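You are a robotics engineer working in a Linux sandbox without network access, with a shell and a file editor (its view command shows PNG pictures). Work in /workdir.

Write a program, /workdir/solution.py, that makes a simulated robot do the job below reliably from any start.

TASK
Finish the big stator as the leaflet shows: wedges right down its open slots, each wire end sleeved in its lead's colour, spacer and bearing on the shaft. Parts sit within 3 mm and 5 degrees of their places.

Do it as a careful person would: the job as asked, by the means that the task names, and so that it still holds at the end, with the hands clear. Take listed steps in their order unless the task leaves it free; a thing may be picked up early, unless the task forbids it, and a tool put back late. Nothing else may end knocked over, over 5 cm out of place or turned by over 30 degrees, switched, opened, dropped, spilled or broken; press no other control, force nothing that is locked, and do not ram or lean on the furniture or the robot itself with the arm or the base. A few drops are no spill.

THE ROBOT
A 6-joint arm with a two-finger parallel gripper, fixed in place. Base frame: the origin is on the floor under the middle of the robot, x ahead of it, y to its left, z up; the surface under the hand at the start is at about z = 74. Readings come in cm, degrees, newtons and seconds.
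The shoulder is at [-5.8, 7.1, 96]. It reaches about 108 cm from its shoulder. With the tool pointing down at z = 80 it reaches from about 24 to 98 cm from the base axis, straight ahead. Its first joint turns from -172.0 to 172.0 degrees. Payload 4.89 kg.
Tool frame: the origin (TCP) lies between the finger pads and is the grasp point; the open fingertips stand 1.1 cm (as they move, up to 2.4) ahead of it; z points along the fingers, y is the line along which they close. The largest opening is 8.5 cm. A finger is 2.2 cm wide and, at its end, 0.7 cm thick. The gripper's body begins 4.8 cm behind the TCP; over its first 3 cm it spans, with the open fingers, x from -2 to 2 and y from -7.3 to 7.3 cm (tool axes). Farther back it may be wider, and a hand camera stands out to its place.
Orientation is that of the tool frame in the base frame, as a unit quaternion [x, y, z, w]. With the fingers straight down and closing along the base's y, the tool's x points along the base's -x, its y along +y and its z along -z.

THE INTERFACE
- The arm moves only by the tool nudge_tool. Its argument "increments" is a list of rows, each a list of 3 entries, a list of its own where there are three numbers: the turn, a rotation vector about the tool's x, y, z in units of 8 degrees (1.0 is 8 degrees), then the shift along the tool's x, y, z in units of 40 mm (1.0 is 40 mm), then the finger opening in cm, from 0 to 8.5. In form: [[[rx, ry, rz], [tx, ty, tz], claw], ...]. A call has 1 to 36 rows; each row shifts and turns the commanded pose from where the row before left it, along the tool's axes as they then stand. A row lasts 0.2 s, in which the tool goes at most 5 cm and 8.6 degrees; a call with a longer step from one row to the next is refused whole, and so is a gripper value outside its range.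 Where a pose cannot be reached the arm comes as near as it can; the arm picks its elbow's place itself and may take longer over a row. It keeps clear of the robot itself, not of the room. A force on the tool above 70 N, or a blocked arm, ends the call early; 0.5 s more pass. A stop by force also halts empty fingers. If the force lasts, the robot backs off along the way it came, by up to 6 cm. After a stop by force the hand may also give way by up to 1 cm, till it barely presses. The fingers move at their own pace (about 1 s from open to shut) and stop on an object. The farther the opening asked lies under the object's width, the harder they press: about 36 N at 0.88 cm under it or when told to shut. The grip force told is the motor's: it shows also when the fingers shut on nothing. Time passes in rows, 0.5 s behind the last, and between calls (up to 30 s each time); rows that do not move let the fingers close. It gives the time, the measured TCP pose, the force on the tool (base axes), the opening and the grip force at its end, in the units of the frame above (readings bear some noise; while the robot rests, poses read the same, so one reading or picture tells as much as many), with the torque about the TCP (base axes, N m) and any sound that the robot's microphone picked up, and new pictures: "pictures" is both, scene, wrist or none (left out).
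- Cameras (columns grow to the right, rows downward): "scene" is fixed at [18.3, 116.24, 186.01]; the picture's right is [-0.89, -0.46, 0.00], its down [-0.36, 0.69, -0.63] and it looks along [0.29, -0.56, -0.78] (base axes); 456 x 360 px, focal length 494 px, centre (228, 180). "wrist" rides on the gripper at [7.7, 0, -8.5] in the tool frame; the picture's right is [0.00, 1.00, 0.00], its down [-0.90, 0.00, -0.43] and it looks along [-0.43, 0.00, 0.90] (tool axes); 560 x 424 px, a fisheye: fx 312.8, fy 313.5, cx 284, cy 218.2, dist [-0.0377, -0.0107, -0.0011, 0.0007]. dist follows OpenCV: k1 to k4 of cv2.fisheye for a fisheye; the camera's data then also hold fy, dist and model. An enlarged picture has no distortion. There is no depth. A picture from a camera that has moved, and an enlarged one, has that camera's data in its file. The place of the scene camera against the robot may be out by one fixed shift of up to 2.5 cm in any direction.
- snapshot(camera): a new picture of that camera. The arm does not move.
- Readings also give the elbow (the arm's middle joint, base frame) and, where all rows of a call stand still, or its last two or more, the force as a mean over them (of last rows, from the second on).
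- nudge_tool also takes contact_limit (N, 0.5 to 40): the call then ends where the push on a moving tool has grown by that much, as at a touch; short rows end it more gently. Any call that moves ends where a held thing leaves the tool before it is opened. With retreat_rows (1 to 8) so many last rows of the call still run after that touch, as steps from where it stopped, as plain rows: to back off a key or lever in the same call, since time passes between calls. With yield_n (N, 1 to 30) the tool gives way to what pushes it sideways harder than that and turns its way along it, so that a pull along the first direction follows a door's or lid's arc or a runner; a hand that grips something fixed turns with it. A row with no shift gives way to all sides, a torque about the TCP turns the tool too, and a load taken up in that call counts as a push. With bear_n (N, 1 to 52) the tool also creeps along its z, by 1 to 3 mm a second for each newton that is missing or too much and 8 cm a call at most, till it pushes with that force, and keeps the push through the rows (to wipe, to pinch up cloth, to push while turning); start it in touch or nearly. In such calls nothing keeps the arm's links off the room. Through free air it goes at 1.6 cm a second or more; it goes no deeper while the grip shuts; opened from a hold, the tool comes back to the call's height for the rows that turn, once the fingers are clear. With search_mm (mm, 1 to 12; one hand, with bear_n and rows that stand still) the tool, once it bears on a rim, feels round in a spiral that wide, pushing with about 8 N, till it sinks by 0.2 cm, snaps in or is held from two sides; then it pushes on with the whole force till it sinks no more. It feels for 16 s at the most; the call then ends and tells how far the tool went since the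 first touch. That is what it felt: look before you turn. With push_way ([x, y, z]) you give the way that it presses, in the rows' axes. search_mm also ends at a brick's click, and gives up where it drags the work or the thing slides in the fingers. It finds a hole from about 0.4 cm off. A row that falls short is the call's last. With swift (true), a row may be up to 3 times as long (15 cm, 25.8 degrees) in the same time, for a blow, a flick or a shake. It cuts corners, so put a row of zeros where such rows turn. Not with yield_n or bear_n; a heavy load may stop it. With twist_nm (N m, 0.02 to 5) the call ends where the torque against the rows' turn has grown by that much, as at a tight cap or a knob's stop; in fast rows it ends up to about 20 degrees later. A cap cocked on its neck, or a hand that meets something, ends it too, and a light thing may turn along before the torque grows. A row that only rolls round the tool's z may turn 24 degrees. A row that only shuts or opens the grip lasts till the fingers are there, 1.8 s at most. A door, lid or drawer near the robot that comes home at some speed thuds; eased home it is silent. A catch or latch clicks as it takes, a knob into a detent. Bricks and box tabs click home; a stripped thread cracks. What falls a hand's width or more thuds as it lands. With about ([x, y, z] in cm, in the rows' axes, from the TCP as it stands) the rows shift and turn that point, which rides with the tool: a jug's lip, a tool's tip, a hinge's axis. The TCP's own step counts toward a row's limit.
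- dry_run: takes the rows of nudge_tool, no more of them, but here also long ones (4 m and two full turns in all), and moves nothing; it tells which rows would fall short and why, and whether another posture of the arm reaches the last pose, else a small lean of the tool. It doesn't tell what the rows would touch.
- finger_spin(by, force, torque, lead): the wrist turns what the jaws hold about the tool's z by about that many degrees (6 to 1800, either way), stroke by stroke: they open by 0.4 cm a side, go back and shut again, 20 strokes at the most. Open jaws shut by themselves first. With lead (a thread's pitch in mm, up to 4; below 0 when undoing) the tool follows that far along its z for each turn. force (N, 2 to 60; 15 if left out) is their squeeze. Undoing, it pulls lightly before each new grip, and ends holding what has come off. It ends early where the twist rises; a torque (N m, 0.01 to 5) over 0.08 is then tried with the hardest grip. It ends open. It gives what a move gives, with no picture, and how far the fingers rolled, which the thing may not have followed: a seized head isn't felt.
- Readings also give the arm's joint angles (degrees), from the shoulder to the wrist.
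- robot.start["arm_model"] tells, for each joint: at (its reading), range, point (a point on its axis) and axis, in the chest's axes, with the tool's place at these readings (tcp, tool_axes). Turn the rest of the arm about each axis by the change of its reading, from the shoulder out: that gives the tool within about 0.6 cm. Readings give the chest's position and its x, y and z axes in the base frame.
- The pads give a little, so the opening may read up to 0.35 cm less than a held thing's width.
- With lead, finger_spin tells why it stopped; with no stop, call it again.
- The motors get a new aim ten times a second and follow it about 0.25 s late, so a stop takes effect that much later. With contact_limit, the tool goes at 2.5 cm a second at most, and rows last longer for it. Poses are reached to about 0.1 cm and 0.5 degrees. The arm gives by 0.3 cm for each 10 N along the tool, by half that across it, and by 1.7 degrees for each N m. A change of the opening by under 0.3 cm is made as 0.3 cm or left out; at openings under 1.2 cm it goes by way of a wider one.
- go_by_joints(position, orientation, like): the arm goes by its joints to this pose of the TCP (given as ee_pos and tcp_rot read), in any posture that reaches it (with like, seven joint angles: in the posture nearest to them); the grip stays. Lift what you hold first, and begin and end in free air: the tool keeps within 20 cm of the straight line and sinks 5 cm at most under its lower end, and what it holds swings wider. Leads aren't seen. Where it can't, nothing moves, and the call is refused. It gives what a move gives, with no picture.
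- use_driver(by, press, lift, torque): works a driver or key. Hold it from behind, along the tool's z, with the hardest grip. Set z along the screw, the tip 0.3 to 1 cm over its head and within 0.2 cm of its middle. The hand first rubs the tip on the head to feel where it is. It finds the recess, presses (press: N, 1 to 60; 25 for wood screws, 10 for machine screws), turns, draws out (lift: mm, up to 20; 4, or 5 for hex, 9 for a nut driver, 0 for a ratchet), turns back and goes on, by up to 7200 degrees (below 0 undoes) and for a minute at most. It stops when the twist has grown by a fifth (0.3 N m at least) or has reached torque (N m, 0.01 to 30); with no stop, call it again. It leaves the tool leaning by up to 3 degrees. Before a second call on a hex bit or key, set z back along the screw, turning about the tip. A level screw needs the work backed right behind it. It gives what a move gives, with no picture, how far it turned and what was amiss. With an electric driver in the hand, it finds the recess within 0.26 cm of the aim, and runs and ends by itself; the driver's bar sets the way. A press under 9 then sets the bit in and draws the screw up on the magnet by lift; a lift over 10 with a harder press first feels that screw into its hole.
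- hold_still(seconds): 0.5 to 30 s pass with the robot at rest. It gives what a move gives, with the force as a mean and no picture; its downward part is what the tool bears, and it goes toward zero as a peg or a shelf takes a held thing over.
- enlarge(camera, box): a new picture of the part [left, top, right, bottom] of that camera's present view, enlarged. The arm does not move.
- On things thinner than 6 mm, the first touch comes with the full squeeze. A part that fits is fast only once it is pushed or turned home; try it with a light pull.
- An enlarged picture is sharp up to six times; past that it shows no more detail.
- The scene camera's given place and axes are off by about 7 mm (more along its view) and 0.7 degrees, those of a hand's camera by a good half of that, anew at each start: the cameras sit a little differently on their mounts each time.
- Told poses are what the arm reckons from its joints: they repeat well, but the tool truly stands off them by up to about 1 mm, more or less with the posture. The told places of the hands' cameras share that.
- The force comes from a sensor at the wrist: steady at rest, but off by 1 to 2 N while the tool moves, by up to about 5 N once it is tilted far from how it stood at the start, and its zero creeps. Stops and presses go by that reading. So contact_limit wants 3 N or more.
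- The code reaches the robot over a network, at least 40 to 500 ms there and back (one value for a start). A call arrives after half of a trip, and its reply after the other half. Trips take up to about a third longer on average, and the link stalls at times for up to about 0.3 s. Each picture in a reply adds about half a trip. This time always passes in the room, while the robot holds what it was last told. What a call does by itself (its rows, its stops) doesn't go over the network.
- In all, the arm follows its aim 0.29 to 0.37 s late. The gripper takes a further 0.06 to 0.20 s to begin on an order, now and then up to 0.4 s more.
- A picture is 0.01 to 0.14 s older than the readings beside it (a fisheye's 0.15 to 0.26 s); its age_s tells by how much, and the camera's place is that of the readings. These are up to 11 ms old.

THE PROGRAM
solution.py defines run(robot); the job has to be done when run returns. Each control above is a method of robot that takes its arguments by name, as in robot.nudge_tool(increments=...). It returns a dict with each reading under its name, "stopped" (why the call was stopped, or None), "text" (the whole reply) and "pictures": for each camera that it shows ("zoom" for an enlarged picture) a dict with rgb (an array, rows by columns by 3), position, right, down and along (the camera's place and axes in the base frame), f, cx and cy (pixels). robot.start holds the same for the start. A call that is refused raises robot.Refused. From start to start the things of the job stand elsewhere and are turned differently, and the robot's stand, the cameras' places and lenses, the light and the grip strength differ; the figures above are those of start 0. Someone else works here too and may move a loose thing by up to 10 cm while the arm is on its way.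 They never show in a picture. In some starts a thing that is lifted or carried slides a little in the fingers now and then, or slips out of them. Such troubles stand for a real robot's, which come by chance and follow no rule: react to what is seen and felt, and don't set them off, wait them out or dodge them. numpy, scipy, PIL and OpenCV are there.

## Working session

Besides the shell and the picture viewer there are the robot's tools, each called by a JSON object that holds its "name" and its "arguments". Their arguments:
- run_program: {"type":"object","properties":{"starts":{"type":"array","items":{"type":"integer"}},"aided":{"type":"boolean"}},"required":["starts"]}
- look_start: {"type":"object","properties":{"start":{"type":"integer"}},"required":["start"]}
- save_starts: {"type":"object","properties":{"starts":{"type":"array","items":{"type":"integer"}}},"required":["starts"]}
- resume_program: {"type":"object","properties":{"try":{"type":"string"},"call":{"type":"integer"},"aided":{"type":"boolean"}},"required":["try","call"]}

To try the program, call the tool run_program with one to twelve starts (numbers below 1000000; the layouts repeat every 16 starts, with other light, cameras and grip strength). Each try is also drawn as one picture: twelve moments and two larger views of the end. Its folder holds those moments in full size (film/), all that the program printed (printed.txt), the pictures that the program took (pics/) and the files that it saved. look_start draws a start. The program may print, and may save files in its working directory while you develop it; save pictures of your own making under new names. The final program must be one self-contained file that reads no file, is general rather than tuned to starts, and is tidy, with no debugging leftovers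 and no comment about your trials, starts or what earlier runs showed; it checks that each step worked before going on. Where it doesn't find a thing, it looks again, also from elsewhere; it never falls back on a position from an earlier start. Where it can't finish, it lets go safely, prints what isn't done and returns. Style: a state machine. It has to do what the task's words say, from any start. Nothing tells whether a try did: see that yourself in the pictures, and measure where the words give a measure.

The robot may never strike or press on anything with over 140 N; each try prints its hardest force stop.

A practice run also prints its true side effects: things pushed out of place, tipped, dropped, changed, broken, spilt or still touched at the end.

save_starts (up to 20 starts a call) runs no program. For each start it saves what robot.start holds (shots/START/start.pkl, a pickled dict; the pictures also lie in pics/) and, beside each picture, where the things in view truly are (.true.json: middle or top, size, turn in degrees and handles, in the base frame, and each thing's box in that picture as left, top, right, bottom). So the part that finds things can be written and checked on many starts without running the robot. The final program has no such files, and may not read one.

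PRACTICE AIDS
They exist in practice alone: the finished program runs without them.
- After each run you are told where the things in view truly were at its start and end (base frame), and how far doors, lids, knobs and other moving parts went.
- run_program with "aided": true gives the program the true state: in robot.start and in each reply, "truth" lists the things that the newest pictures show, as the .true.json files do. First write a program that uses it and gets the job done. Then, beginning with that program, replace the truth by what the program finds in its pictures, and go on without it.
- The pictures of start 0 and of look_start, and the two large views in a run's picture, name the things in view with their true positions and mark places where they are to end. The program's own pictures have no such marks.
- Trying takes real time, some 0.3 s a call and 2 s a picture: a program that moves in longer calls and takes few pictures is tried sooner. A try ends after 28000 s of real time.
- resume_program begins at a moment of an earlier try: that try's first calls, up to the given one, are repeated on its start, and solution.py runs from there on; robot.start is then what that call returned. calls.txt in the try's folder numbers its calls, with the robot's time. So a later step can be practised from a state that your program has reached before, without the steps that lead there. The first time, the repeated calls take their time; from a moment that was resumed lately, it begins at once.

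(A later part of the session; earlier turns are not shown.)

```bash
cd /workdir && cat dev/p2_parts.py
```

```text
# ---------------------------------------------------------------- fitting shapes to edges

class Pose:
    """A place and axes; `pose(points)` takes points of its own frame to the outer one."""

    def __init__(self, at, axes=np.eye(3)):
        self.at, self.axes = np.asarray(at, float), axes

    def __call__(self, points):
        return self.at + np.asarray(points) @ self.axes.T

    def __matmul__(self, inner):
        return Pose(self(inner.at), self.axes @ inner.axes)

    def inverse(self):
        return Pose(-self.at @ self.axes, self.axes.T)

    def moved(self, x):
        """Shifted by x[:3] and turned by x[3:], in its own axes."""
        return self @ Pose(x[:3], turn(x[3:]))

    @property
    def yaw(self):
        return bearing_of(self.axes[:, 0])


def level(at, yaw):
    return Pose(at, turn(UP * yaw))


def box(length, width, low, high):
    return np.array([[x * length / 2, y * width / 2, z] for x in (-1, 1) for y in (-1, 1) for z in (low, high)])


def outline(corners, spacing):
    """The edges of a convex body: its silhouette in a view, with normals that point outward."""
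    def edges(view, pose):
        pixels = view.project(pose(corners))
        hull = cv2.convexHull(pixels.astype(np.float32), returnPoints=False)[:, 0]
        own, normals = [], []
        for i, j in zip(hull, np.roll(hull, -1)):
            n = max(round(np.linalg.norm(corners[j] - corners[i]) / spacing), 1)
            points = corners[i] + (np.arange(n)[:, None] + 0.5) / n * (corners[j] - corners[i])
            here = view.project(pose(points))
            along = unit(view.project(pose(points + 0.001 * (corners[j] - corners[i]))) - here)
            own.append(points)
            normals.append(np.stack([along[:, 1], -along[:, 0]], 1))
        return np.vstack(own), np.vstack(normals)
    return edges


def only(edges, wanted):
    """The part of the edges whose height in their own frame is wanted."""
    def some(view, pose):
        own, normals = edges(view, pose)
        keep = wanted(own[:, 2])
        return own[keep], normals[keep]
    return some


def far_end(edges):
    """The part of an outline that closes it at its upper end."""
    def some(view, pose):
        own, normals = edges(view, pose)
        top = UP * own[:, 2].max()
        keep = normals @ unit(view.project(pose(1.05 * top)) - view.project(pose(top))) > 0.7
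        return own[keep], normals[keep]
    return some


def edge_scores(view, image, edges, pose, shifts):
    """How much of the model lies on edges of the picture, for each shift of the pose."""
    own, normals = edges(view, pose)
    pixels = view.project(pose(own) + shifts[:, None])
    smooth = blurred(image.astype(np.float32), 1.2)
    right, down = (sample(cv2.Sobel(smooth, cv2.CV_32F, 1 - i, i) / 8, pixels).reshape(*pixels.shape[:2], -1)
                   for i in (0, 1))
    rise = right * normals[:, :1] + down * normals[:, 1:]
    rise = np.linalg.norm(rise, axis=-1) if image.ndim == 3 else rise[..., 0]
    rise = np.maximum(rise - np.linalg.norm(right * normals[:, 1:] - down * normals[:, :1], axis=-1), 0)
    return (rise / (rise + 2.5) * view.shows(pixels)).mean(1)


def seek(view, image, edges, guess, one, other):
    """The guess shifted by up to either vector, either way, to where its edges fit best, and the score."""
    a, b = np.meshgrid(*(np.linspace(-1, 1, 2 * round(np.linalg.norm(v) / 0.015) + 1) for v in (one, other)))
    a, b = a.ravel(), b.ravel()
    shifts = np.outer(a, one) + np.outer(b, other)
    scores = edge_scores(view, image, edges, guess, shifts)
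    best = np.argmax(scores * (1 - 0.1 * (a ** 2 + b ** 2)))
    return Pose(guess.at + shifts[best], guess.axes), scores[best]


def fit(view, image, edges, guess, spread, reaches, least):
    """The pose near the guess that lays the model's edges on the picture's, and the share that fits.

    `edges` gives model points with the picture direction in which the image rises there;
    `spread` is how far each of the guess's six values may be off; `reaches` are the search
    widths in cm, and `least` is the weakest slope that counts as an edge.
    """
    spread = np.asarray(spread, float)
    scale = view.f[0] / np.linalg.norm(guess.at - view.at)
    x = np.zeros(6)
    for reach in reaches:
        pose = guess.moved(x * spread)
        own, normals = edges(view, pose)
        pixels = view.project(pose(own))
        shown = view.shows(pixels)
        if shown.sum() < 8:
            return guess, 0.0
        found, slope = find_edges(image, pixels[shown], normals[shown], max(round(reach * scale), 2))
        good = slope > least
        own, found, normals = own[shown][good], found[good], normals[shown][good]

        def misfit(x):
            return np.sum((view.project(guess.moved(x * spread)(own)) - found) * normals, 1)

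        width = max(reach * scale / 4, 0.6)
        x = least_squares(lambda x: np.r_[np.arcsinh(2 * misfit(x) / width) / 2, 0.5 * x], x,
                          loss="soft_l1", f_scale=1.0).x
    return guess.moved(x * spread), np.sum(np.abs(misfit(x)) < max(0.025 * scale, 1.2)) / len(shown)


# ---------------------------------------------------------------- the parts

def ring_edges(height, rims):
    """The edges of a ring's bright top faces. A rim is (radius, chamfer, side on which it is dark)."""
    def edges(view, pose):
        toward = unit((view.at - pose.at) @ pose.axes * [1, 1, 0])
        own, normals = [], []
        for radius, chamfer, dark in rims:
            points, out = circle(UP * height, radius, 48)
            points += chamfer * (dark * out - UP) * (dark * out @ toward > -0.5)[:, None]
            own.append(points)
            normals.append(level_normals(view, pose(points), -dark * out @ pose.axes.T)[1])
        return np.vstack(own), np.vstack(normals)
    return edges


@dataclass(frozen=True, eq=False)
class Block:
    """A wooden block in which parts stand. Its frame: origin on the table, y along its length."""
    name: str
    size: tuple
    stands: np.ndarray


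@dataclass(frozen=True, eq=False)
class Kind:
    """A kind of part. Its frame: origin in the middle of its lower end, z up, y from pad to pad."""
    name: str
    height: float
    width: float
    edges: object
    foot: float  # the height of its lower end over the core once it is fitted
    held: float  # how much of its height the fingers take
    opening: float
    play: tuple  # how far it may be off its mouth along x and y and still go in
    push_fit: bool = False
    block: Block = None
    lying: object = None  # its edges when it lies along x

    @property
    def slender(self):
        return self.block is not None

    @property
    def radius(self):
        return max(self.width / 2, 0.33)


@dataclass
class Stray:
    """A part that has fallen: where the fingertips are to meet it, its long axis, and whether it lies flat."""
    at: np.ndarray
    axis: np.ndarray
    flat: bool


def rod_edges(corners, height, thickness):
    """The edges of a wedge or sleeve, standing and lying."""
    return dict(edges=outline(corners, 0.05),
                lying=outline(corners[:, [2, 0, 1]] + [-height / 2, 0, thickness / 2], 0.05))


BLOCK_HEIGHT, PEG_HEIGHT = 1.6, 2.0
WEDGE_BLOCK = Block("wedge block", (9.0, 15.5),
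                    np.array([[x, y, 0.6] for x in (-2.5, 2.5) for y in (-5.4, -1.8, 1.8, 5.4)]))
PEG_BLOCK = Block("peg block", (5.0, 15.6), np.array([[0.0, y, BLOCK_HEIGHT] for y in (-5.7, -1.9, 1.9, 5.7)]))
BLOCKS = (WEDGE_BLOCK, PEG_BLOCK)

WEDGE = Kind("wedge", 3.2, 0.28, foot=-2.13, held=1.0, opening=1.6, play=(0.15, 0.09),
             push_fit=True, block=WEDGE_BLOCK,
             **rod_edges(np.vstack([box(0.6, 0.28, 0.17, 3.03), box(0.4, 0.16, 0.0, 3.2)]), 3.2, 0.28))
SLEEVE = Kind("sleeve", 3.4, 0.6, foot=WINDING_TOP, held=1.0, opening=1.8, play=(0.11, 0.11),
              block=PEG_BLOCK, **rod_edges(np.vstack([circle(UP * z, 0.3, 20)[0] for z in (0, 3.4)]), 3.4, 0.6))
SPACER = Kind("spacer", 1.0, 2.3, foot=SHOULDER_TOP, held=0.65, opening=3.6, play=(0.09, 0.09),
              edges=ring_edges(1.0, [(1.12, 0.035, 1), (0.84, 0.07, -1)]))
BEARING = Kind("bearing", 1.3, 4.2, foot=SHOULDER_TOP + SPACER.height, held=1.0, opening=5.5, play=(0.09, 0.09),
               push_fit=True, edges=ring_edges(1.3, [(1.77, 0.035, -1), (1.137, 0.035, 1)]))


# ---------------------------------------------------------------- finding things on the table

def hues(rgb):
    """Red over green and green over blue."""
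    return np.stack([log_ratio(rgb, 0, 1), log_ratio(rgb, 1, 2)], -1)


def ramp(value, low, high):
    return np.clip((value - low) / (high - low), 0, 1).astype(np.float32)


def table_hue(view, stator):
    rgb, points = view.plan(stator.at - UP * CORE_HEIGHT, 25, 0.5)
    own = stator.inverse()(points)
    return np.median(hues(rgb)[(own[..., 0] < 0) & (np.hypot(own[..., 0], own[..., 1]) > 12)], 0)


def glares(rgb):
    return ramp(rgb[..., 0], 240, 250)


def is_table(rgb, tint):
    return ramp(np.linalg.norm(hues(rgb) - tint, axis=-1), 0.14, 0.08) * (rgb.max(-1) > 30) * (1 - glares(rgb))


def is_wood(rgb, tint):
    warm, yellow = np.moveaxis(hues(rgb) - tint, -1, 0)
    return np.maximum(ramp(warm, 0.1, 0.2) * ramp(warm, 0.65, 0.5) * ramp(yellow, -0.02, 0.05), glares(rgb))


def find_block(view, tint, centre, half, block):
    """The rough pose of the block, or None."""
    step = 0.4
    rgb, points = view.plan(centre + UP * BLOCK_HEIGHT, half, step)
    wood, table = is_wood(rgb, tint), is_table(rgb, tint)
    r, angle = polar_grid(12, step)
    best, pose = 0.6, None
    for yaw in range(0, 180, 6):
        a = np.radians(angle - yaw)
        out = np.maximum(abs(r * np.cos(a)) - block.size[0] / 2, abs(r * np.sin(a)) - block.size[1] / 2)
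        band = (out > 0.8) & (out < 2.4)
        score = area_mean(wood, out < 0) * np.sqrt(np.abs(area_mean(table, band))) - 2 * area_mean(wood, band)
        if score.max() > best:
            best, pose = score.max(), level(points[peak(score)] - UP * BLOCK_HEIGHT, yaw)
    log("  find", block.name, best)  #dbg
    return pose


def fit_block(view, guess, block):
    edges = outline(box(*block.size, 0, BLOCK_HEIGHT), 0.4)
    cool = 255 * log_ratio(view.rgb, 1, 0)
    pose, share = fit(view, cool, edges, guess, [2, 2, 0, 0, 0, 10], (1.2, 0.8, 0.4, 0.2), 4)
    log("  fit", block.name, pose.at, pose.yaw, share)  #dbg
    return pose if share > 0.4 else None


def find_ring(view, tint, centre, half, kind):
    """The rough pose of the spacer or the bearing, or None."""
    step = 0.12
    rgb, points = view.plan(centre + UP * kind.height, half, step)
    r, angle = polar_grid(kind.width / 2 + 1.7, step)
    sides = [abs(wrap(angle - a)) < 45 for a in range(0, 360, 90)]
    if kind is SPACER:
        warm, yellow = np.moveaxis(hues(rgb) - tint, -1, 0)
        image = np.maximum(ramp(yellow, 0.1, 0.3) * ramp(warm, 0.7, 0.55), glares(rgb))
        face, beside, least = (r > 0.8) & (r < 1.1), (r > 1.9) & (r < 2.3), 0.55
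    else:
        image = np.log(grey(rgb) + 10)
        face, beside, least = (abs(r - 0.98) < 0.12) | (abs(r - 1.92) < 0.12), abs(r - 1.45) < 0.2, 0.2
    score = np.min([area_mean(image, face & s) - area_mean(image, beside & s) / (1 + (kind is SPACER))
                    for s in sides], 0)
    score *= ramp(area_mean(is_table(rgb, tint), (r > kind.width / 2 + 0.7) & (r < kind.width / 2 + 1.6)), 0.2, 0.6)
    log("  find", kind.name, score.max(), points[peak(score)])  #dbg
    return Pose(points[peak(score)] - UP * kind.height) if score.max() > least else None


def find_leaflet(view, tint, stator):
    """The pose of the leaflet's foot, with x pointing to the back."""
    step = 0.5
    rgb, points = view.plan(stator.at - UP * CORE_HEIGHT, 45, step)
    table = is_table(rgb, tint)
    warm, yellow = np.moveaxis(hues(rgb) - tint, -1, 0)
    bright = grey(rgb) / np.median(grey(rgb)[table > 0.9])
    paper = ramp(bright, 0.9, 1.1) * ramp(warm, 0.05, 0.1) * ramp(yellow, 0.08, 0.03)
    behind = stator.inverse()(points)[..., 0] > 5
    r, angle = polar_grid(22, step)
    best, pose = 1.2, None
    for yaw in stator.yaw + np.arange(-30, 31, 3):
        back, within = r * np.cos(np.radians(angle - yaw)), abs(r * np.sin(np.radians(angle - yaw))) < 21
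        score = behind * (area_mean(paper, within & (back > 0) & (back < 1.5))
                          + area_mean(table - paper, within & (back < 0) & (back > -1.5)))
        if score.max() > best:
            best, pose = score.max(), level(points[peak(score)], yaw)
    return pose


def stands_at(view, pose, kind, span):
    """The wedge or sleeve that stands within `span` of the pose, and how sure that is."""
    top = only(kind.edges, lambda z: z > kind.height - 1.5)
    return seek(view, view.rgb, top, pose, span * pose.axes[:, 0], span * pose.axes[:, 1])


def lies_at(view, pose, kind, span):
    """The wedge or sleeve that lies within `span` of the pose (x along it), and how sure that is."""
    guesses = [pose.moved([0, 0, 0, 0, 0, yaw]) for yaw in (-10, -5, 0, 5, 10)]
    pose = max((seek(view, view.rgb, kind.lying, guess, *(span * guess.axes.T[:2])) for guess in guesses),
               key=lambda found: found[1])[0]
    pose = fit(view, view.rgb, kind.lying, pose, [0.1, 0.1, 0, 0, 0, 3], (0.12, 0.08, 0.05), 3)[0]
    return pose, edge_scores(view, view.rgb, kind.lying, pose, np.zeros((1, 3)))[0]


def sleeve_colour(view, pose, tint):
    """The colour of the sleeve that stands here, from its hues and its brightness against the block."""
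    def seen(height, radius):
        return np.median(sample(view.rgb, view.project(pose(circle(UP * height, radius, 16)[0]))[None])[0], 0)

    top, ground = seen(SLEEVE.height, 0.24), seen(0, 1.2)
    looks = np.r_[hues(top) - tint, 0.5 * np.log((grey(top) + 8) / (grey(ground) + 8))]
    typical = dict(blue=(-0.1, -0.5, -0.1), red=(0.9, 0.1, -0.1), black=(0.2, 0.0, -0.35), yellow=(0.2, 0.55, 0.1))
    return min(typical, key=lambda colour: np.linalg.norm(looks - typical[colour]))


def tones(view, pose, kind):
    """Hues and brightness at points on the part."""
    own = np.outer(np.linspace(0.3, 2.0, 24), UP) if kind.slender else circle(UP * kind.height, 0.85 * kind.radius, 24)[0]
    rgb = sample(blurred(view.rgb, 2), view.project(pose(own))[None])[0]
    return np.c_[hues(rgb), 0.5 * np.log(grey(rgb) + 10)]


def read_leads(views, stator, tint):
    """The angle of the wire end that belongs to each colour of lead."""
    def shares(view, angle):
        own = np.linspace(1.4, 2.8, 15)[:, None, None] * heading(angle + np.linspace(-20, 20, 41)) + 0.7 * UP
        warm, yellow = np.moveaxis(hues(sample(view.rgb, view.project(stator(own)))) - tint, -1, 0)
        return np.mean([(warm > 0.65) & (yellow < 0.5), (warm < 0.55) & (yellow > 0.6), yellow < -0.3], (1, 2))

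    seen = np.median([[shares(view, angle) for angle in WIRE_ANGLES] for view in views], 0).T
    leads, wires = linear_sum_assignment(seen, maximize=True)
    log("  leads", seen[leads, wires], seen.sum())  #dbg
    if seen[leads, wires].min() < 0.02:
        raise Retry("can't tell the leads' colours")
    angles = {colour: WIRE_ANGLES[j] for colour, j in zip(("red", "yellow", "blue"), wires)}
    return dict(angles, black=(set(WIRE_ANGLES) - set(angles.values())).pop())


# ---------------------------------------------------------------- finding a part that has fallen

class Changes:
    """What pictures from several sides show as new against earlier ones from the same places."""

    HALF, STEP = 48, 0.12

    def __init__(self, views, befores, centre, kind, known):
        """Looks for a part of this kind. `known` lists posts (foot, height, radius) to pass over."""
        self.views, self.kind, self.corner = views, kind, centre - [self.HALF, self.HALF, 0]
        self.maps = []
        size = 2 * kind.radius / self.STEP
        for view, before in zip(views, befores):
            gain = np.median((view.rgb + 5.0) / (before.rgb + 5.0), (0, 1)).astype(np.float32)
            now = np.log(view.plan(centre, self.HALF, self.STEP)[0] + 25)
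            old = np.log(np.minimum(before.plan(centre, self.HALF, self.STEP)[0] * gain, 255) + 25)
            glitter = blurred(np.linalg.norm(old - blurred(old, 2), axis=-1), 2)
            change = np.linalg.norm(blurred(now - old, 0.8), axis=-1) - 2 * glitter
            around = cv2.medianBlur((40 * now).round().astype(np.uint8), 2 * round(max(size, 12)) + 1) / 40
            new = ramp(np.minimum(change, np.linalg.norm(now - around, axis=-1)), 0.1, 0.25)
            for foot, height, radius in known:
                rims = np.vstack([circle(foot + UP * z, radius + 0.1, 12)[0] for z in (0, height)])
                cv2.fillConvexPoly(new, cv2.convexHull(self.cells(view, rims).astype(np.int32)), 0)
            self.maps.append(blurred(new, 1.7) - 0.7 * blurred(new, size))

    def cells(self, view, points):
        """Where the points lie in the view's map."""
        rays = points - view.at
        on_table = view.at + rays * (self.corner[2] - view.at[2]) / rays[..., 2:]
        return (on_table - self.corner)[..., 1::-1] / self.STEP + 0.5

    def votes(self, points):
        """How many pictures show each of a 2-d array of points as new."""
        return sum(sample(new, self.cells(view, points)) for view, new in zip(self.views, self.maps))

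    def spots(self):
        """The places in space round which most is new."""
        step = 0.3
        across, heights = np.arange(0, 2 * self.HALF, step), np.arange(0.2, CORE_HEIGHT + SHAFT_TOP + 1, step)
        layer = self.corner + across[:, None, None] * heading(0) + across[:, None] * heading(90)
        votes = np.stack([self.votes(layer + UP * z) for z in heights], -1)
        votes = ndimage.gaussian_filter(votes, self.kind.radius / step)
        tops = np.argwhere(votes == ndimage.maximum_filter(votes, 7))
        tops = tops[np.argsort(-votes[tuple(tops.T)])[:16]]
        return layer[tops[:, 0], tops[:, 1]] + UP * heights[tops[:, 2:]]

    def fit(self, middle, axis, shifts=1, swings=1):
        """The votes, middle and axis of the part's best fit near this guess, with masks on what may change."""
        kind, random = self.kind, np.random.default_rng(0)
        for spread in np.geomspace(1.5, 0.04, 12):
            shift, swing, slide = spread * random.normal(size=(3, 300, 3)) * (np.arange(300) > 0)[:, None]
            axes = unit(axis + swing * swings * kind.slender)
            middles = middle + (0.3 * shift + 0.6 * slide[:, :1] * axes) * shifts
            if kind.slender:
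                shape = np.linspace(-0.47, 0.47, 16)[:, None, None] * kind.height * axes
            else:
                shape = circle(0, 0.95 * kind.radius, 16)[0][:, None]
            votes = self.votes(middles + shape).mean(0)
            middle, axis = middles[votes.argmax()], axes[votes.argmax()]
        return votes.max(), middle, axis

    def strays(self):
        """The fits that several pictures bear out, the surest first."""
        fits = sorted((self.fit(spot, UP) for spot in self.spots()), key=lambda found: -found[0])
        for v, m, a in fits[:3]: log("  fit", v, m, a)  #dbg
        return [found for found in fits if found[0] > 2.3]
```

```bash
cd /workdir && cat dev/p1_vision.py && cat dev/dbg.py dev/x7.py dev/ed.py dev/brief.py
```

```text
"""Finishes the rewound stator as its leaflet shows: wedges, spacer, bearing, sleeves.

Lengths are in cm and angles in degrees. The hand camera is calibrated on the stator;
each part is then measured where it stands, again in the fingers, and set in by sight
and touch.
"""
from dataclasses import dataclass
from functools import lru_cache

import cv2
import numpy as np
from scipy import ndimage
from scipy.optimize import least_squares, linear_sum_assignment
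from scipy.spatial.transform import Rotation

UP = np.array([0.0, 0.0, 1.0])

# The stator: origin in the middle of the core's top, x to the back, heights over the core.
CORE_HEIGHT = 6.5
CORE_R = 7.0
SHAFT_TOP, SHAFT_BORE = 8.45, 0.487
VENT_CIRCLE, VENT_R = 2.344, 0.362
SLOT_IN, SLOT_OUT, SLOT_HALF = 6.47, 6.79, 0.339
SLOT_R = (SLOT_IN + SLOT_OUT) / 2
WIRE_R, WIRE_TIP = 4.25, 3.37
WIRE_ANGLES = (105, 155, 205, 255)
WINDING_TOP, SHOULDER_TOP = 0.74, 1.25
CORE_BOTTOM, STAND_HALF = -2.4, 5.1

# The leaflet's order.
SLOT_ORDER = (60, 90, 120, 270, 150, 180, 210, 240)
SLEEVE_ORDER = ("blue", "red", "black", "yellow")


class Retry(Exception):
    """A step didn't work; the task starts over."""


# ---------------------------------------------------------------- geometry

def heading(angle):
    """The level unit vector(s) at this angle."""
    a = np.radians(angle)
    return np.stack([np.cos(a), np.sin(a), np.zeros_like(a)], -1)


def bearing_of(v):
    return float(np.degrees(np.arctan2(v[1], v[0])))


def wrap(angle, period=360.0):
    return (angle + period / 2) % period - period / 2


def turn(rotvec):
    return Rotation.from_rotvec(rotvec, degrees=True).as_matrix()


def unit(v):
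    return v / np.maximum(np.linalg.norm(v, axis=-1, keepdims=True), 1e-12)


def pointing_down(yaw, lean=0.0):
    """Tool axes with the fingers down and the camera looking toward `yaw`.

    A positive lean turns the camera's view toward straight down.
    """
    return turn(UP * yaw) @ np.diag([-1.0, 1.0, -1.0]) @ turn([0, lean, 0])


def circle(centre, radius, n):
    """Points of a level circle and their outward normals."""
    out = heading(np.arange(n) * 360.0 / n)
    return np.asarray(centre) + radius * out, out


# ---------------------------------------------------------------- pictures

class View:
    """A picture with its camera.

    `mount` corrects the told camera: a shift and a turn in its own axes, and the
    focal length in per cent.
    """

    def __init__(self, picture, mount=None):
        self.picture = picture
        self.rgb = picture.get("rgb")
        u, _, vt = np.linalg.svd(np.stack([picture[k] for k in ("right", "down", "along")], 1))
        self.told_axes, self.told_at = u @ vt, np.asarray(picture["position"], float)
        self.centre = np.array([picture["cx"], picture["cy"]])
        self.dist = picture["dist"] if picture.get("model") == "fisheye" else None
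        self.correct(np.zeros(7) if mount is None else mount)

    def correct(self, mount):
        self.at = self.told_at + self.told_axes @ mount[:3]
        self.axes = self.told_axes @ turn(mount[3:6])
        f = self.picture["f"]
        self.f = np.array([f, self.picture.get("fy", f)]) * (1 + mount[6] / 100)
        return self

    def project(self, points):
        c = (np.asarray(points, float) - self.at) @ self.axes
        if self.dist is None:
            return self.centre + self.f * c[..., :2] / np.maximum(c[..., 2:], 1e-3)
        r = np.maximum(np.linalg.norm(c[..., :2], axis=-1, keepdims=True), 1e-9)
        t = np.arctan2(r, c[..., 2:])
        bent = t * np.polyval([*self.dist[::-1], 1.0], np.minimum(t, 1.3) ** 2)
        return self.centre + self.f * bent * c[..., :2] / r

    def shows(self, pixels, margin=2):
        h, w = self.rgb.shape[:2]
        return ((pixels > margin) & (pixels < np.array([w, h]) - margin)).all(-1)

    def plan(self, centre, half, step, yaw=0.0):
        """The picture laid on the level plane through `centre`, and the points of that plane."""
        g = np.arange(-round(half / step), round(half / step) + 1) * step
        points = centre + g[:, None, None] * heading(yaw) + g[:, None] * heading(yaw + 90)
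        return sample(self.rgb, self.project(points), cv2.BORDER_CONSTANT), points


def sample(image, pixels, border=cv2.BORDER_REPLICATE):
    """The image at a 2-d array of pixel places."""
    p = np.clip(pixels - 0.5, -1e4, 1e4).astype(np.float32)
    return cv2.remap(image.astype(np.float32), p[..., 0], p[..., 1], cv2.INTER_LINEAR, borderMode=border)


def grey(rgb):
    return rgb.astype(np.float32).mean(-1)


def log_ratio(rgb, a, b):
    """How much channel a outweighs channel b, whatever the brightness."""
    return np.log((rgb[..., a] + 8.0) / (rgb[..., b] + 8.0)).astype(np.float32)


def blurred(image, sigma):
    return cv2.GaussianBlur(image, None, sigma)


def peak(score):
    return np.unravel_index(np.argmax(score), score.shape)


def area_mean(image, mask):
    return cv2.filter2D(image, -1, (mask / mask.sum()).astype(np.float32))


def polar_grid(half, step):
    g = np.arange(-round(half / step), round(half / step) + 1) * step
    x, y = np.meshgrid(g, g, indexing="ij")
    return np.hypot(x, y), np.degrees(np.arctan2(y, x))


def find_edges(image, pixels, normals, reach):
    """The steepest rise of the image along each normal within `reach` pixels, and its slope.

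    With a colour image, the steepest change of either sign counts.
    """
    steps = np.arange(-reach - 1.5, reach + 1.51, 0.5)
    along = np.stack([-normals[:, 1], normals[:, 0]], 1)
    line = pixels[:, None] + steps[None, :, None] * normals[:, None]
    profile = sum(sample(image, line + k * along[:, None]) for k in (-1.5, 0, 1.5)) / 3
    slope = 2 * ndimage.gaussian_filter1d(profile, 1.6, axis=1, order=1)
    if slope.ndim == 3:
        slope = np.linalg.norm(slope, axis=2)
    rows = np.arange(len(pixels))
    i = np.argmax(slope[:, 3:-3], 1) + 3
    a, b, c = slope[rows, i - 1], slope[rows, i], slope[rows, i + 1]
    offset = steps[i] + 0.5 * np.clip(0.5 * (a - c) / np.minimum(a - 2 * b + c, -1e-9), -1, 1)
    return pixels + offset[:, None] * normals, np.where((b >= a) & (b >= c), b, 0.0)


def level_normals(view, points, outward):
    """Picture normals of level edges that face `outward`."""
    pixels = view.project(points)
    along = unit(view.project(points + 0.01 * np.cross(UP, outward)) - pixels)
    normals = np.stack([along[:, 1], -along[:, 0]], 1)
    side = np.sum(normals * (view.project(points + 0.01 * outward) - pixels), 1)
    return pixels, normals * np.sign(side)[:, None]


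# ---------------------------------------------------------------- the stator

def find_stator(view, centre, half):
    """Where the ring of copper windings lies in the picture, or None."""
    step = 0.3
    rgb, points = view.plan(centre, half, step)
    copper = (np.clip((log_ratio(rgb, 0, 1) - 0.15) / 0.3, 0, 1)
              * np.clip((log_ratio(rgb, 1, 2) - 0.1) / 0.3, 0, 1))
    r, angle = polar_grid(9.6, step)
    ring = np.min([area_mean(copper, (r > 3.8) & (r < 6.2) & (abs(wrap(angle - a)) < 60))
                   for a in range(0, 360, 60)], 0)
    score = ring - 0.7 * area_mean(copper, r < 2.7) - 0.7 * area_mean(copper, (r > 7.5) & (r < 9.5))
    return points[peak(score)] if score.max() > 0.3 else None


def stator_edges(slots):
    """Points on the edges of the stator's dark openings, and their normals, in its own frame."""
    edges = [circle(VENT_CIRCLE * heading(a), VENT_R, 16) for a in range(30, 360, 60)]
    edges.append(circle(UP * SHAFT_TOP, SHAFT_BORE, 32))
    for angle in slots:
        out, side = heading(angle), heading(angle + 90)
        for s in (-1, 1):
            for r in np.linspace(SLOT_IN, SLOT_OUT, 7)[2:5]:
                edges.append(([r * out + s * SLOT_HALF * side], [s * side]))
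            for w in (0.6 * s * SLOT_HALF, 0.75 * s * SLOT_HALF):
                edges.append(([SLOT_OUT * out + w * side, SLOT_IN * out + w * side], [out, -out]))
    return np.vstack([e[0] for e in edges]), np.vstack([e[1] for e in edges])


def match_stator(view, centre, yaws):
    """The middle and yaw that lay the vents and open slots best on dark spots of the picture."""
    step, reach = 0.06, 26
    rgb, points = view.plan(centre, 9.0, step)
    light = np.log(rgb.max(-1) + 12)
    dark = blurred(light, 0.45 / step) - blurred(light, 0.12 / step)
    dark = np.clip(dark, -0.1, 0.5)
    spots = np.vstack([VENT_CIRCLE * heading(np.arange(30, 360, 60.0)),
                       SLOT_R * heading(np.array(SLOT_ORDER, float))])
    mid = len(dark) // 2
    best = (-1.0, None, None)
    for yaw in yaws:
        cells = np.round((spots @ turn(UP * yaw).T)[:, :2] / step).astype(int) + mid
        score = sum(dark[i - reach:i + reach + 1, j - reach:j + reach + 1] for i, j in cells) / len(cells)
        if score.max() > best[0]:
            i, j = peak(score)
            best = (score.max(), points[mid - reach + i, mid - reach + j], yaw)
    return best


def see_stator_edges(view, centre, yaw, slots, reach):
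    """The stator's edge points (own frame) that the picture shows, their pixels and normals."""
    own, outward = stator_edges(slots)
    axes = turn(UP * yaw)
    pixels, normals = level_normals(view, centre + own @ axes.T, outward @ axes.T)
    found, slope = find_edges(grey(view.rgb), pixels, normals, reach)
    good = (slope > 5) & view.shows(pixels)
    return own[good], found[good], normals[good]


def edge_misfit(view, centre, yaw, seen):
    own, found, normals = seen
    return np.sum((view.project(centre + own @ turn(UP * yaw).T) - found) * normals, 1)


def calibrate(views, rough, height_spread):
    """The stator's pose and the camera's mount error, from views all round it."""
    for view in views:
        view.correct(np.zeros(7))
    yaw = match_stator(views[0], rough, np.arange(0, 360, 1.5))[2]
    seen = []
    for view in views:
        _, centre, own_yaw = match_stator(view, rough, yaw + np.arange(-3, 3.1, 0.75))
        pose = np.r_[centre, own_yaw, 0, 0]

        def tipped(x, view=view):
            """The view swung about the stator, which shifts the shaft's top against the core."""
            swing = turn([x[4], x[5], 0])
            view.correct(np.zeros(7))
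            view.at, view.axes = x[:3] + swing @ (view.at - x[:3]), swing @ view.axes
            return view

        for reach in (7, 5, 3, 2):
            edges = see_stator_edges(tipped(pose), pose[:3], pose[3], SLOT_ORDER, reach)
            if len(edges[0]) < 80:
                raise Retry("the stator doesn't show well")
            pose = least_squares(lambda x: np.r_[edge_misfit(tipped(x), x[:3], x[3], edges), x[4:] * 0.3],
                                 pose, loss="cauchy", f_scale=reach / 5).x
        seen.append(edges)

    spread = np.array([0.5, 0.5, 0.5, 0.8, 0.8, 0.8, 0.3])

    def misfit(x):
        sway = x[11:].reshape(-1, 3)
        edges = [edge_misfit(v.correct(x[4:11]), x[:3] + s, x[3], e) for v, s, e in zip(views, sway, seen)]
        return np.r_[np.concatenate(edges), 0.3 * x[4:11] / spread, 0.3 * x[11:] / 0.015,
                     0.3 * (x[2] - rough[2]) / height_spread]

    x = least_squares(misfit, np.r_[rough, yaw, np.zeros(7 + 3 * len(views))], loss="soft_l1", f_scale=0.5).x
    x = least_squares(misfit, x, loss="cauchy", f_scale=0.5).x
    errors = np.split(np.abs(misfit(x)), np.cumsum([len(e[0]) for e in seen]))[:-1]
    if max(np.median(e) for e in errors) > 0.45 or np.abs(x[11:]).max() > 0.15:
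        raise Retry("the views of the stator don't agree")
    log('calibrated', x[:4], x[4:11], [np.median(e) for e in errors], np.abs(x[11:]).max())  #dbg
    return level(x[:3], x[3]), x[4:11]


# ---- development only
import pickle, sys as _sys
np.set_printoptions(precision=2, suppress=True, linewidth=220)
_LOG = []; _N = [0]; _CTX = {}
def _f(a):
    if isinstance(a, (float, np.floating)): return '%.2f' % a
    if isinstance(a, Pose): return '%s/%s' % (a.at, Rotation.from_matrix(a.axes).as_rotvec(degrees=True).round(1))
    if isinstance(a, list): return str(np.array(a))
    return str(a)
def log(*a):
    with open('log.txt', 'a') as f: f.write(' '.join(_f(x) for x in a) + '\n')
def moved(h, options):
    r = h.reply
    extra = [l for l in r['text'].split('\n') if l and not l.startswith("stops so far") and l.split(':')[0] not in ('time_s','ee_pos','tcp_rot','force','mean force','wrist_torque','gripper_width','finger_force','joint angles','elbow','chest position','chest axes',"joints allow a turn about the tool's z of")]
    log('     .', '%.0f' % r['time_s'], h.at, 'y%.1f l%.1f' % (h.yaw, h.lean), 'F', np.array(r['force']), 'w', r['gripper_width'], options or '', ' | '.join(extra).replace("the force on the tool changed by as much as was asked; the commanded pose now lies on the row's line","CONTACT")[:110])
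def shown(v, h):
    _N[0] += 1; name = 'v%03d' % _N[0]
    who = _sys._getframe(3).f_code.co_name
    ok, jpg = cv2.imencode('.png', v.rgb[:, :, ::-1])
    pic = {k: x for k, x in v.picture.items() if k != 'rgb'}
    pickle.dump(dict(pic=pic, png=jpg, mount=h.mount, who=who, last={k: x for k, x in h.reply.items() if k not in ('pictures', 'arm_model')}, at=h.at, ctx=_ctx()), open(name + '.pkl', 'wb'))
    log('     #', name, who)
    return v
_JOB = [None]
def note(job, state): _JOB[0] = job; _CTX['state'] = state
def _ctx():
    j = _JOB[0]; c = dict(_CTX)
    if j is None: return c
    k = dict(task=j.task and j.task.name, tint=j.table and j.table.tint, stator=j.stator, held=j.held, part=j.part if isinstance(j.part, Pose) else None, mouth=j.mouth)
    c.update({a: (x.at, x.axes) if isinstance(x, Pose) else x for a, x in k.items()})
    return c
_TRUTH = [None]; _ALL = []
def _things(T):
    if isinstance(T, dict): T = T.get('things', sum([v for v in T.values() if isinstance(v, list)], []))
    return T or []
def log_strays(j):
    seen = {}
    for T in _ALL[-len(j.stations):]:
        for t in _things(T):
            if (j.task.colour + ' ' + j.task.kind.name).strip() in t['name'] and 'block' not in t['name']:
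                c = np.array(t['centre'], float)
                if not any(np.linalg.norm(a + UP * h / 2 - c) < .6 and r > .3 for a, h, r in j.table.posts()): seen.setdefault(tuple(c), [t, 0])[1] += 1
    for c, (t, n) in seen.items(): log('  STRAY', np.array(c), 'tilt', t.get('tilt'), 'yaw', t.get('yaw'), 'views', n, 'polar', list(j.table.polar(np.array(c))))
    pickle.dump(dict(posts=j.table.posts(), truth=[t for t, n in seen.values()], last=_N[0], n=len(j.stations), kind=j.task.kind.name, stator=(j.stator.at, j.stator.axes)), open('s%03d.pkl' % _N[0], 'wb'))
class _Proxy:
    def __init__(s, r): s._r = r; s.start = r.start; s.Refused = r.Refused
    def __getattr__(s, k):
        f = getattr(s._r, k)
        def g(**a):
            o = f(**a)
            if k in ('snapshot', 'enlarge'): _TRUTH[0] = o.get('truth'); _ALL.append(o.get('truth'))
            return o
        return g
def truth_near(h, pose, name):
    T = _TRUTH[0]
    if not T: return
    if isinstance(T, dict): T = T.get('things', sum([v for v in T.values() if isinstance(v, list)], []))
    T = [t for t in T if name in t['name'] and 'block' not in t['name']]
    if not T: return log('  truth none')
    t = min(T, key=lambda t: np.linalg.norm(np.array(t['centre']) - pose.at))
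    log('  truth', pose.inverse()(np.array(t['centre'])), 'tilt', t.get('tilt'), 'yaw', t.get('yaw'))
_run = run
def run(robot): _run(_Proxy(robot))
import builtins
def print(t):
    if t.startswith(('Not done', 'The stator')): builtins.print(t)

# ---- harness: drops parts on purpose
_carry = Job.carry; _H = dict(n={}, rng=None)
P_STATOR, DROPS = 0.35, 1
def carry(self):
    hand = self.hand
    if _H['rng'] is None: _H['rng'] = np.random.default_rng(int(abs(self.hand.mount[0]) * 1e6))
    rng = _H['rng']; n = _H['n'].get(self.task.name, 0)
    if n >= DROPS or (self.task.kind is WEDGE and rng.random() < 0.35): 
        _H['n'][self.task.name] = 99
        return _carry(self)
    _H['n'][self.task.name] = n + 1
    mouth = self.mouth_on(self.stator); u = rng.random()
    tip = (hand.pose @ self.held).at
    if u < P_STATOR:
        a = self.table.polar(mouth.at)[1] if self.task.kind.block else self.table.polar(hand.at)[1]
        at = self.stator(rng.uniform(self.table.polar(mouth.at)[0], 8.0) * heading(a + rng.normal(0, 3))); at[2] = mouth.at[2] + rng.uniform(2, 4)
    elif u < P_STATOR + 0.35:
        at = tip + rng.uniform(0.5, 6) * unit((self.stator.at - tip) * [1, 1, 0]); at[2] = self.stator.at[2] + rng.uniform(0, 4)
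    else:
        at = self.stator(rng.uniform(11, 20) * heading(rng.uniform(80, 280))); at[2] = self.stator.at[2] + rng.uniform(2, 6)
    self.go(at + hand.at - tip, hand.yaw, hand.lean)
    log('  DROP', at, list(self.table.polar(at)))
    v = rng.normal(0, 0.5, 3) * [1, 1, 0]
    hand.opening = hand.width + 0.6
    hand.shift(v * 3, pace=np.linalg.norm(v) + .01, rest=4); hand.grip(0)
    raise Retry('dropped')
Job.carry = carry
def sub(s, a, b):
    assert s.count(a) == 1, (s.count(a), a)
    return s.replace(a, b)
def between(s, a, b, new):
    i = s.index(a); j = s.index(b, i) if b else len(s)
    return s[:i] + new + s[j:]
class F:
    def __init__(f, n): f.p = '/workdir/dev/' + dict(p1='p1_vision', p2='p2_parts', p3='p3_hand', p4='p4_job').get(n, n) + '.py'; f.s = open(f.p).read()
    def sub(f, a, b): f.s = sub(f.s, a, b); return f
    def between(f, a, b, new): f.s = between(f.s, a, b, new); return f
    def __enter__(f): return f
    def __exit__(f, e, *a):
        if e is None: open(f.p, 'w').write(f.s)
# brief.py run [all]: one line per attempt; without 'all' only tasks with trouble
import sys,re
T={}; cur=None; o=None
for l in open(sys.argv[1]+'/log.txt'):
    l=l.rstrip()
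    if l.startswith('     '): continue
    w=l.split()
    if l.startswith('STATE'):
        if w[1]=='choose': continue
        cur=' '.join(w[2:5]); o=T.setdefault(cur,[''])
        if w[1]=='find': o.append('')
        elif w[1] not in('carry','recover','tick_off'): o[-1]+=' |'+w[1]
        continue
    if w[0] in('settle','stands','find','fit','stator','truth','calibrated','leads','felt') and 'all' not in sys.argv: continue
    if w[0]=='blob' and w[-1]!='True' and 'blobs' not in sys.argv: continue
    if w[0]=='press':
        if 'press' in sys.argv: o[-1]+=' %s:%.0f'%(w[1],float(w[2]))
    elif w[0] in('part','held','check') and 'all' not in sys.argv: o[-1]+=' %s %s'%(w[0][0],re.findall(r'\] (\d\.\d\d)',l)[-1])
    else: o[-1]+=' '+re.sub(r'\s+',' ',l.strip()).replace('[ ','[').replace(' ]',']').replace('np.float64','')
sel=[a for a in sys.argv[2:] if a not in('all','press','blobs')]
for k,o in T.items():
    if (any(a in k for a in sel) if sel else len(o)>2 or 'missed' in ''.join(o) or 'SLID' in ''.join(o)):
        print(k+':'); [print('  ',x[:700]) for x in o[:9] if x]
```

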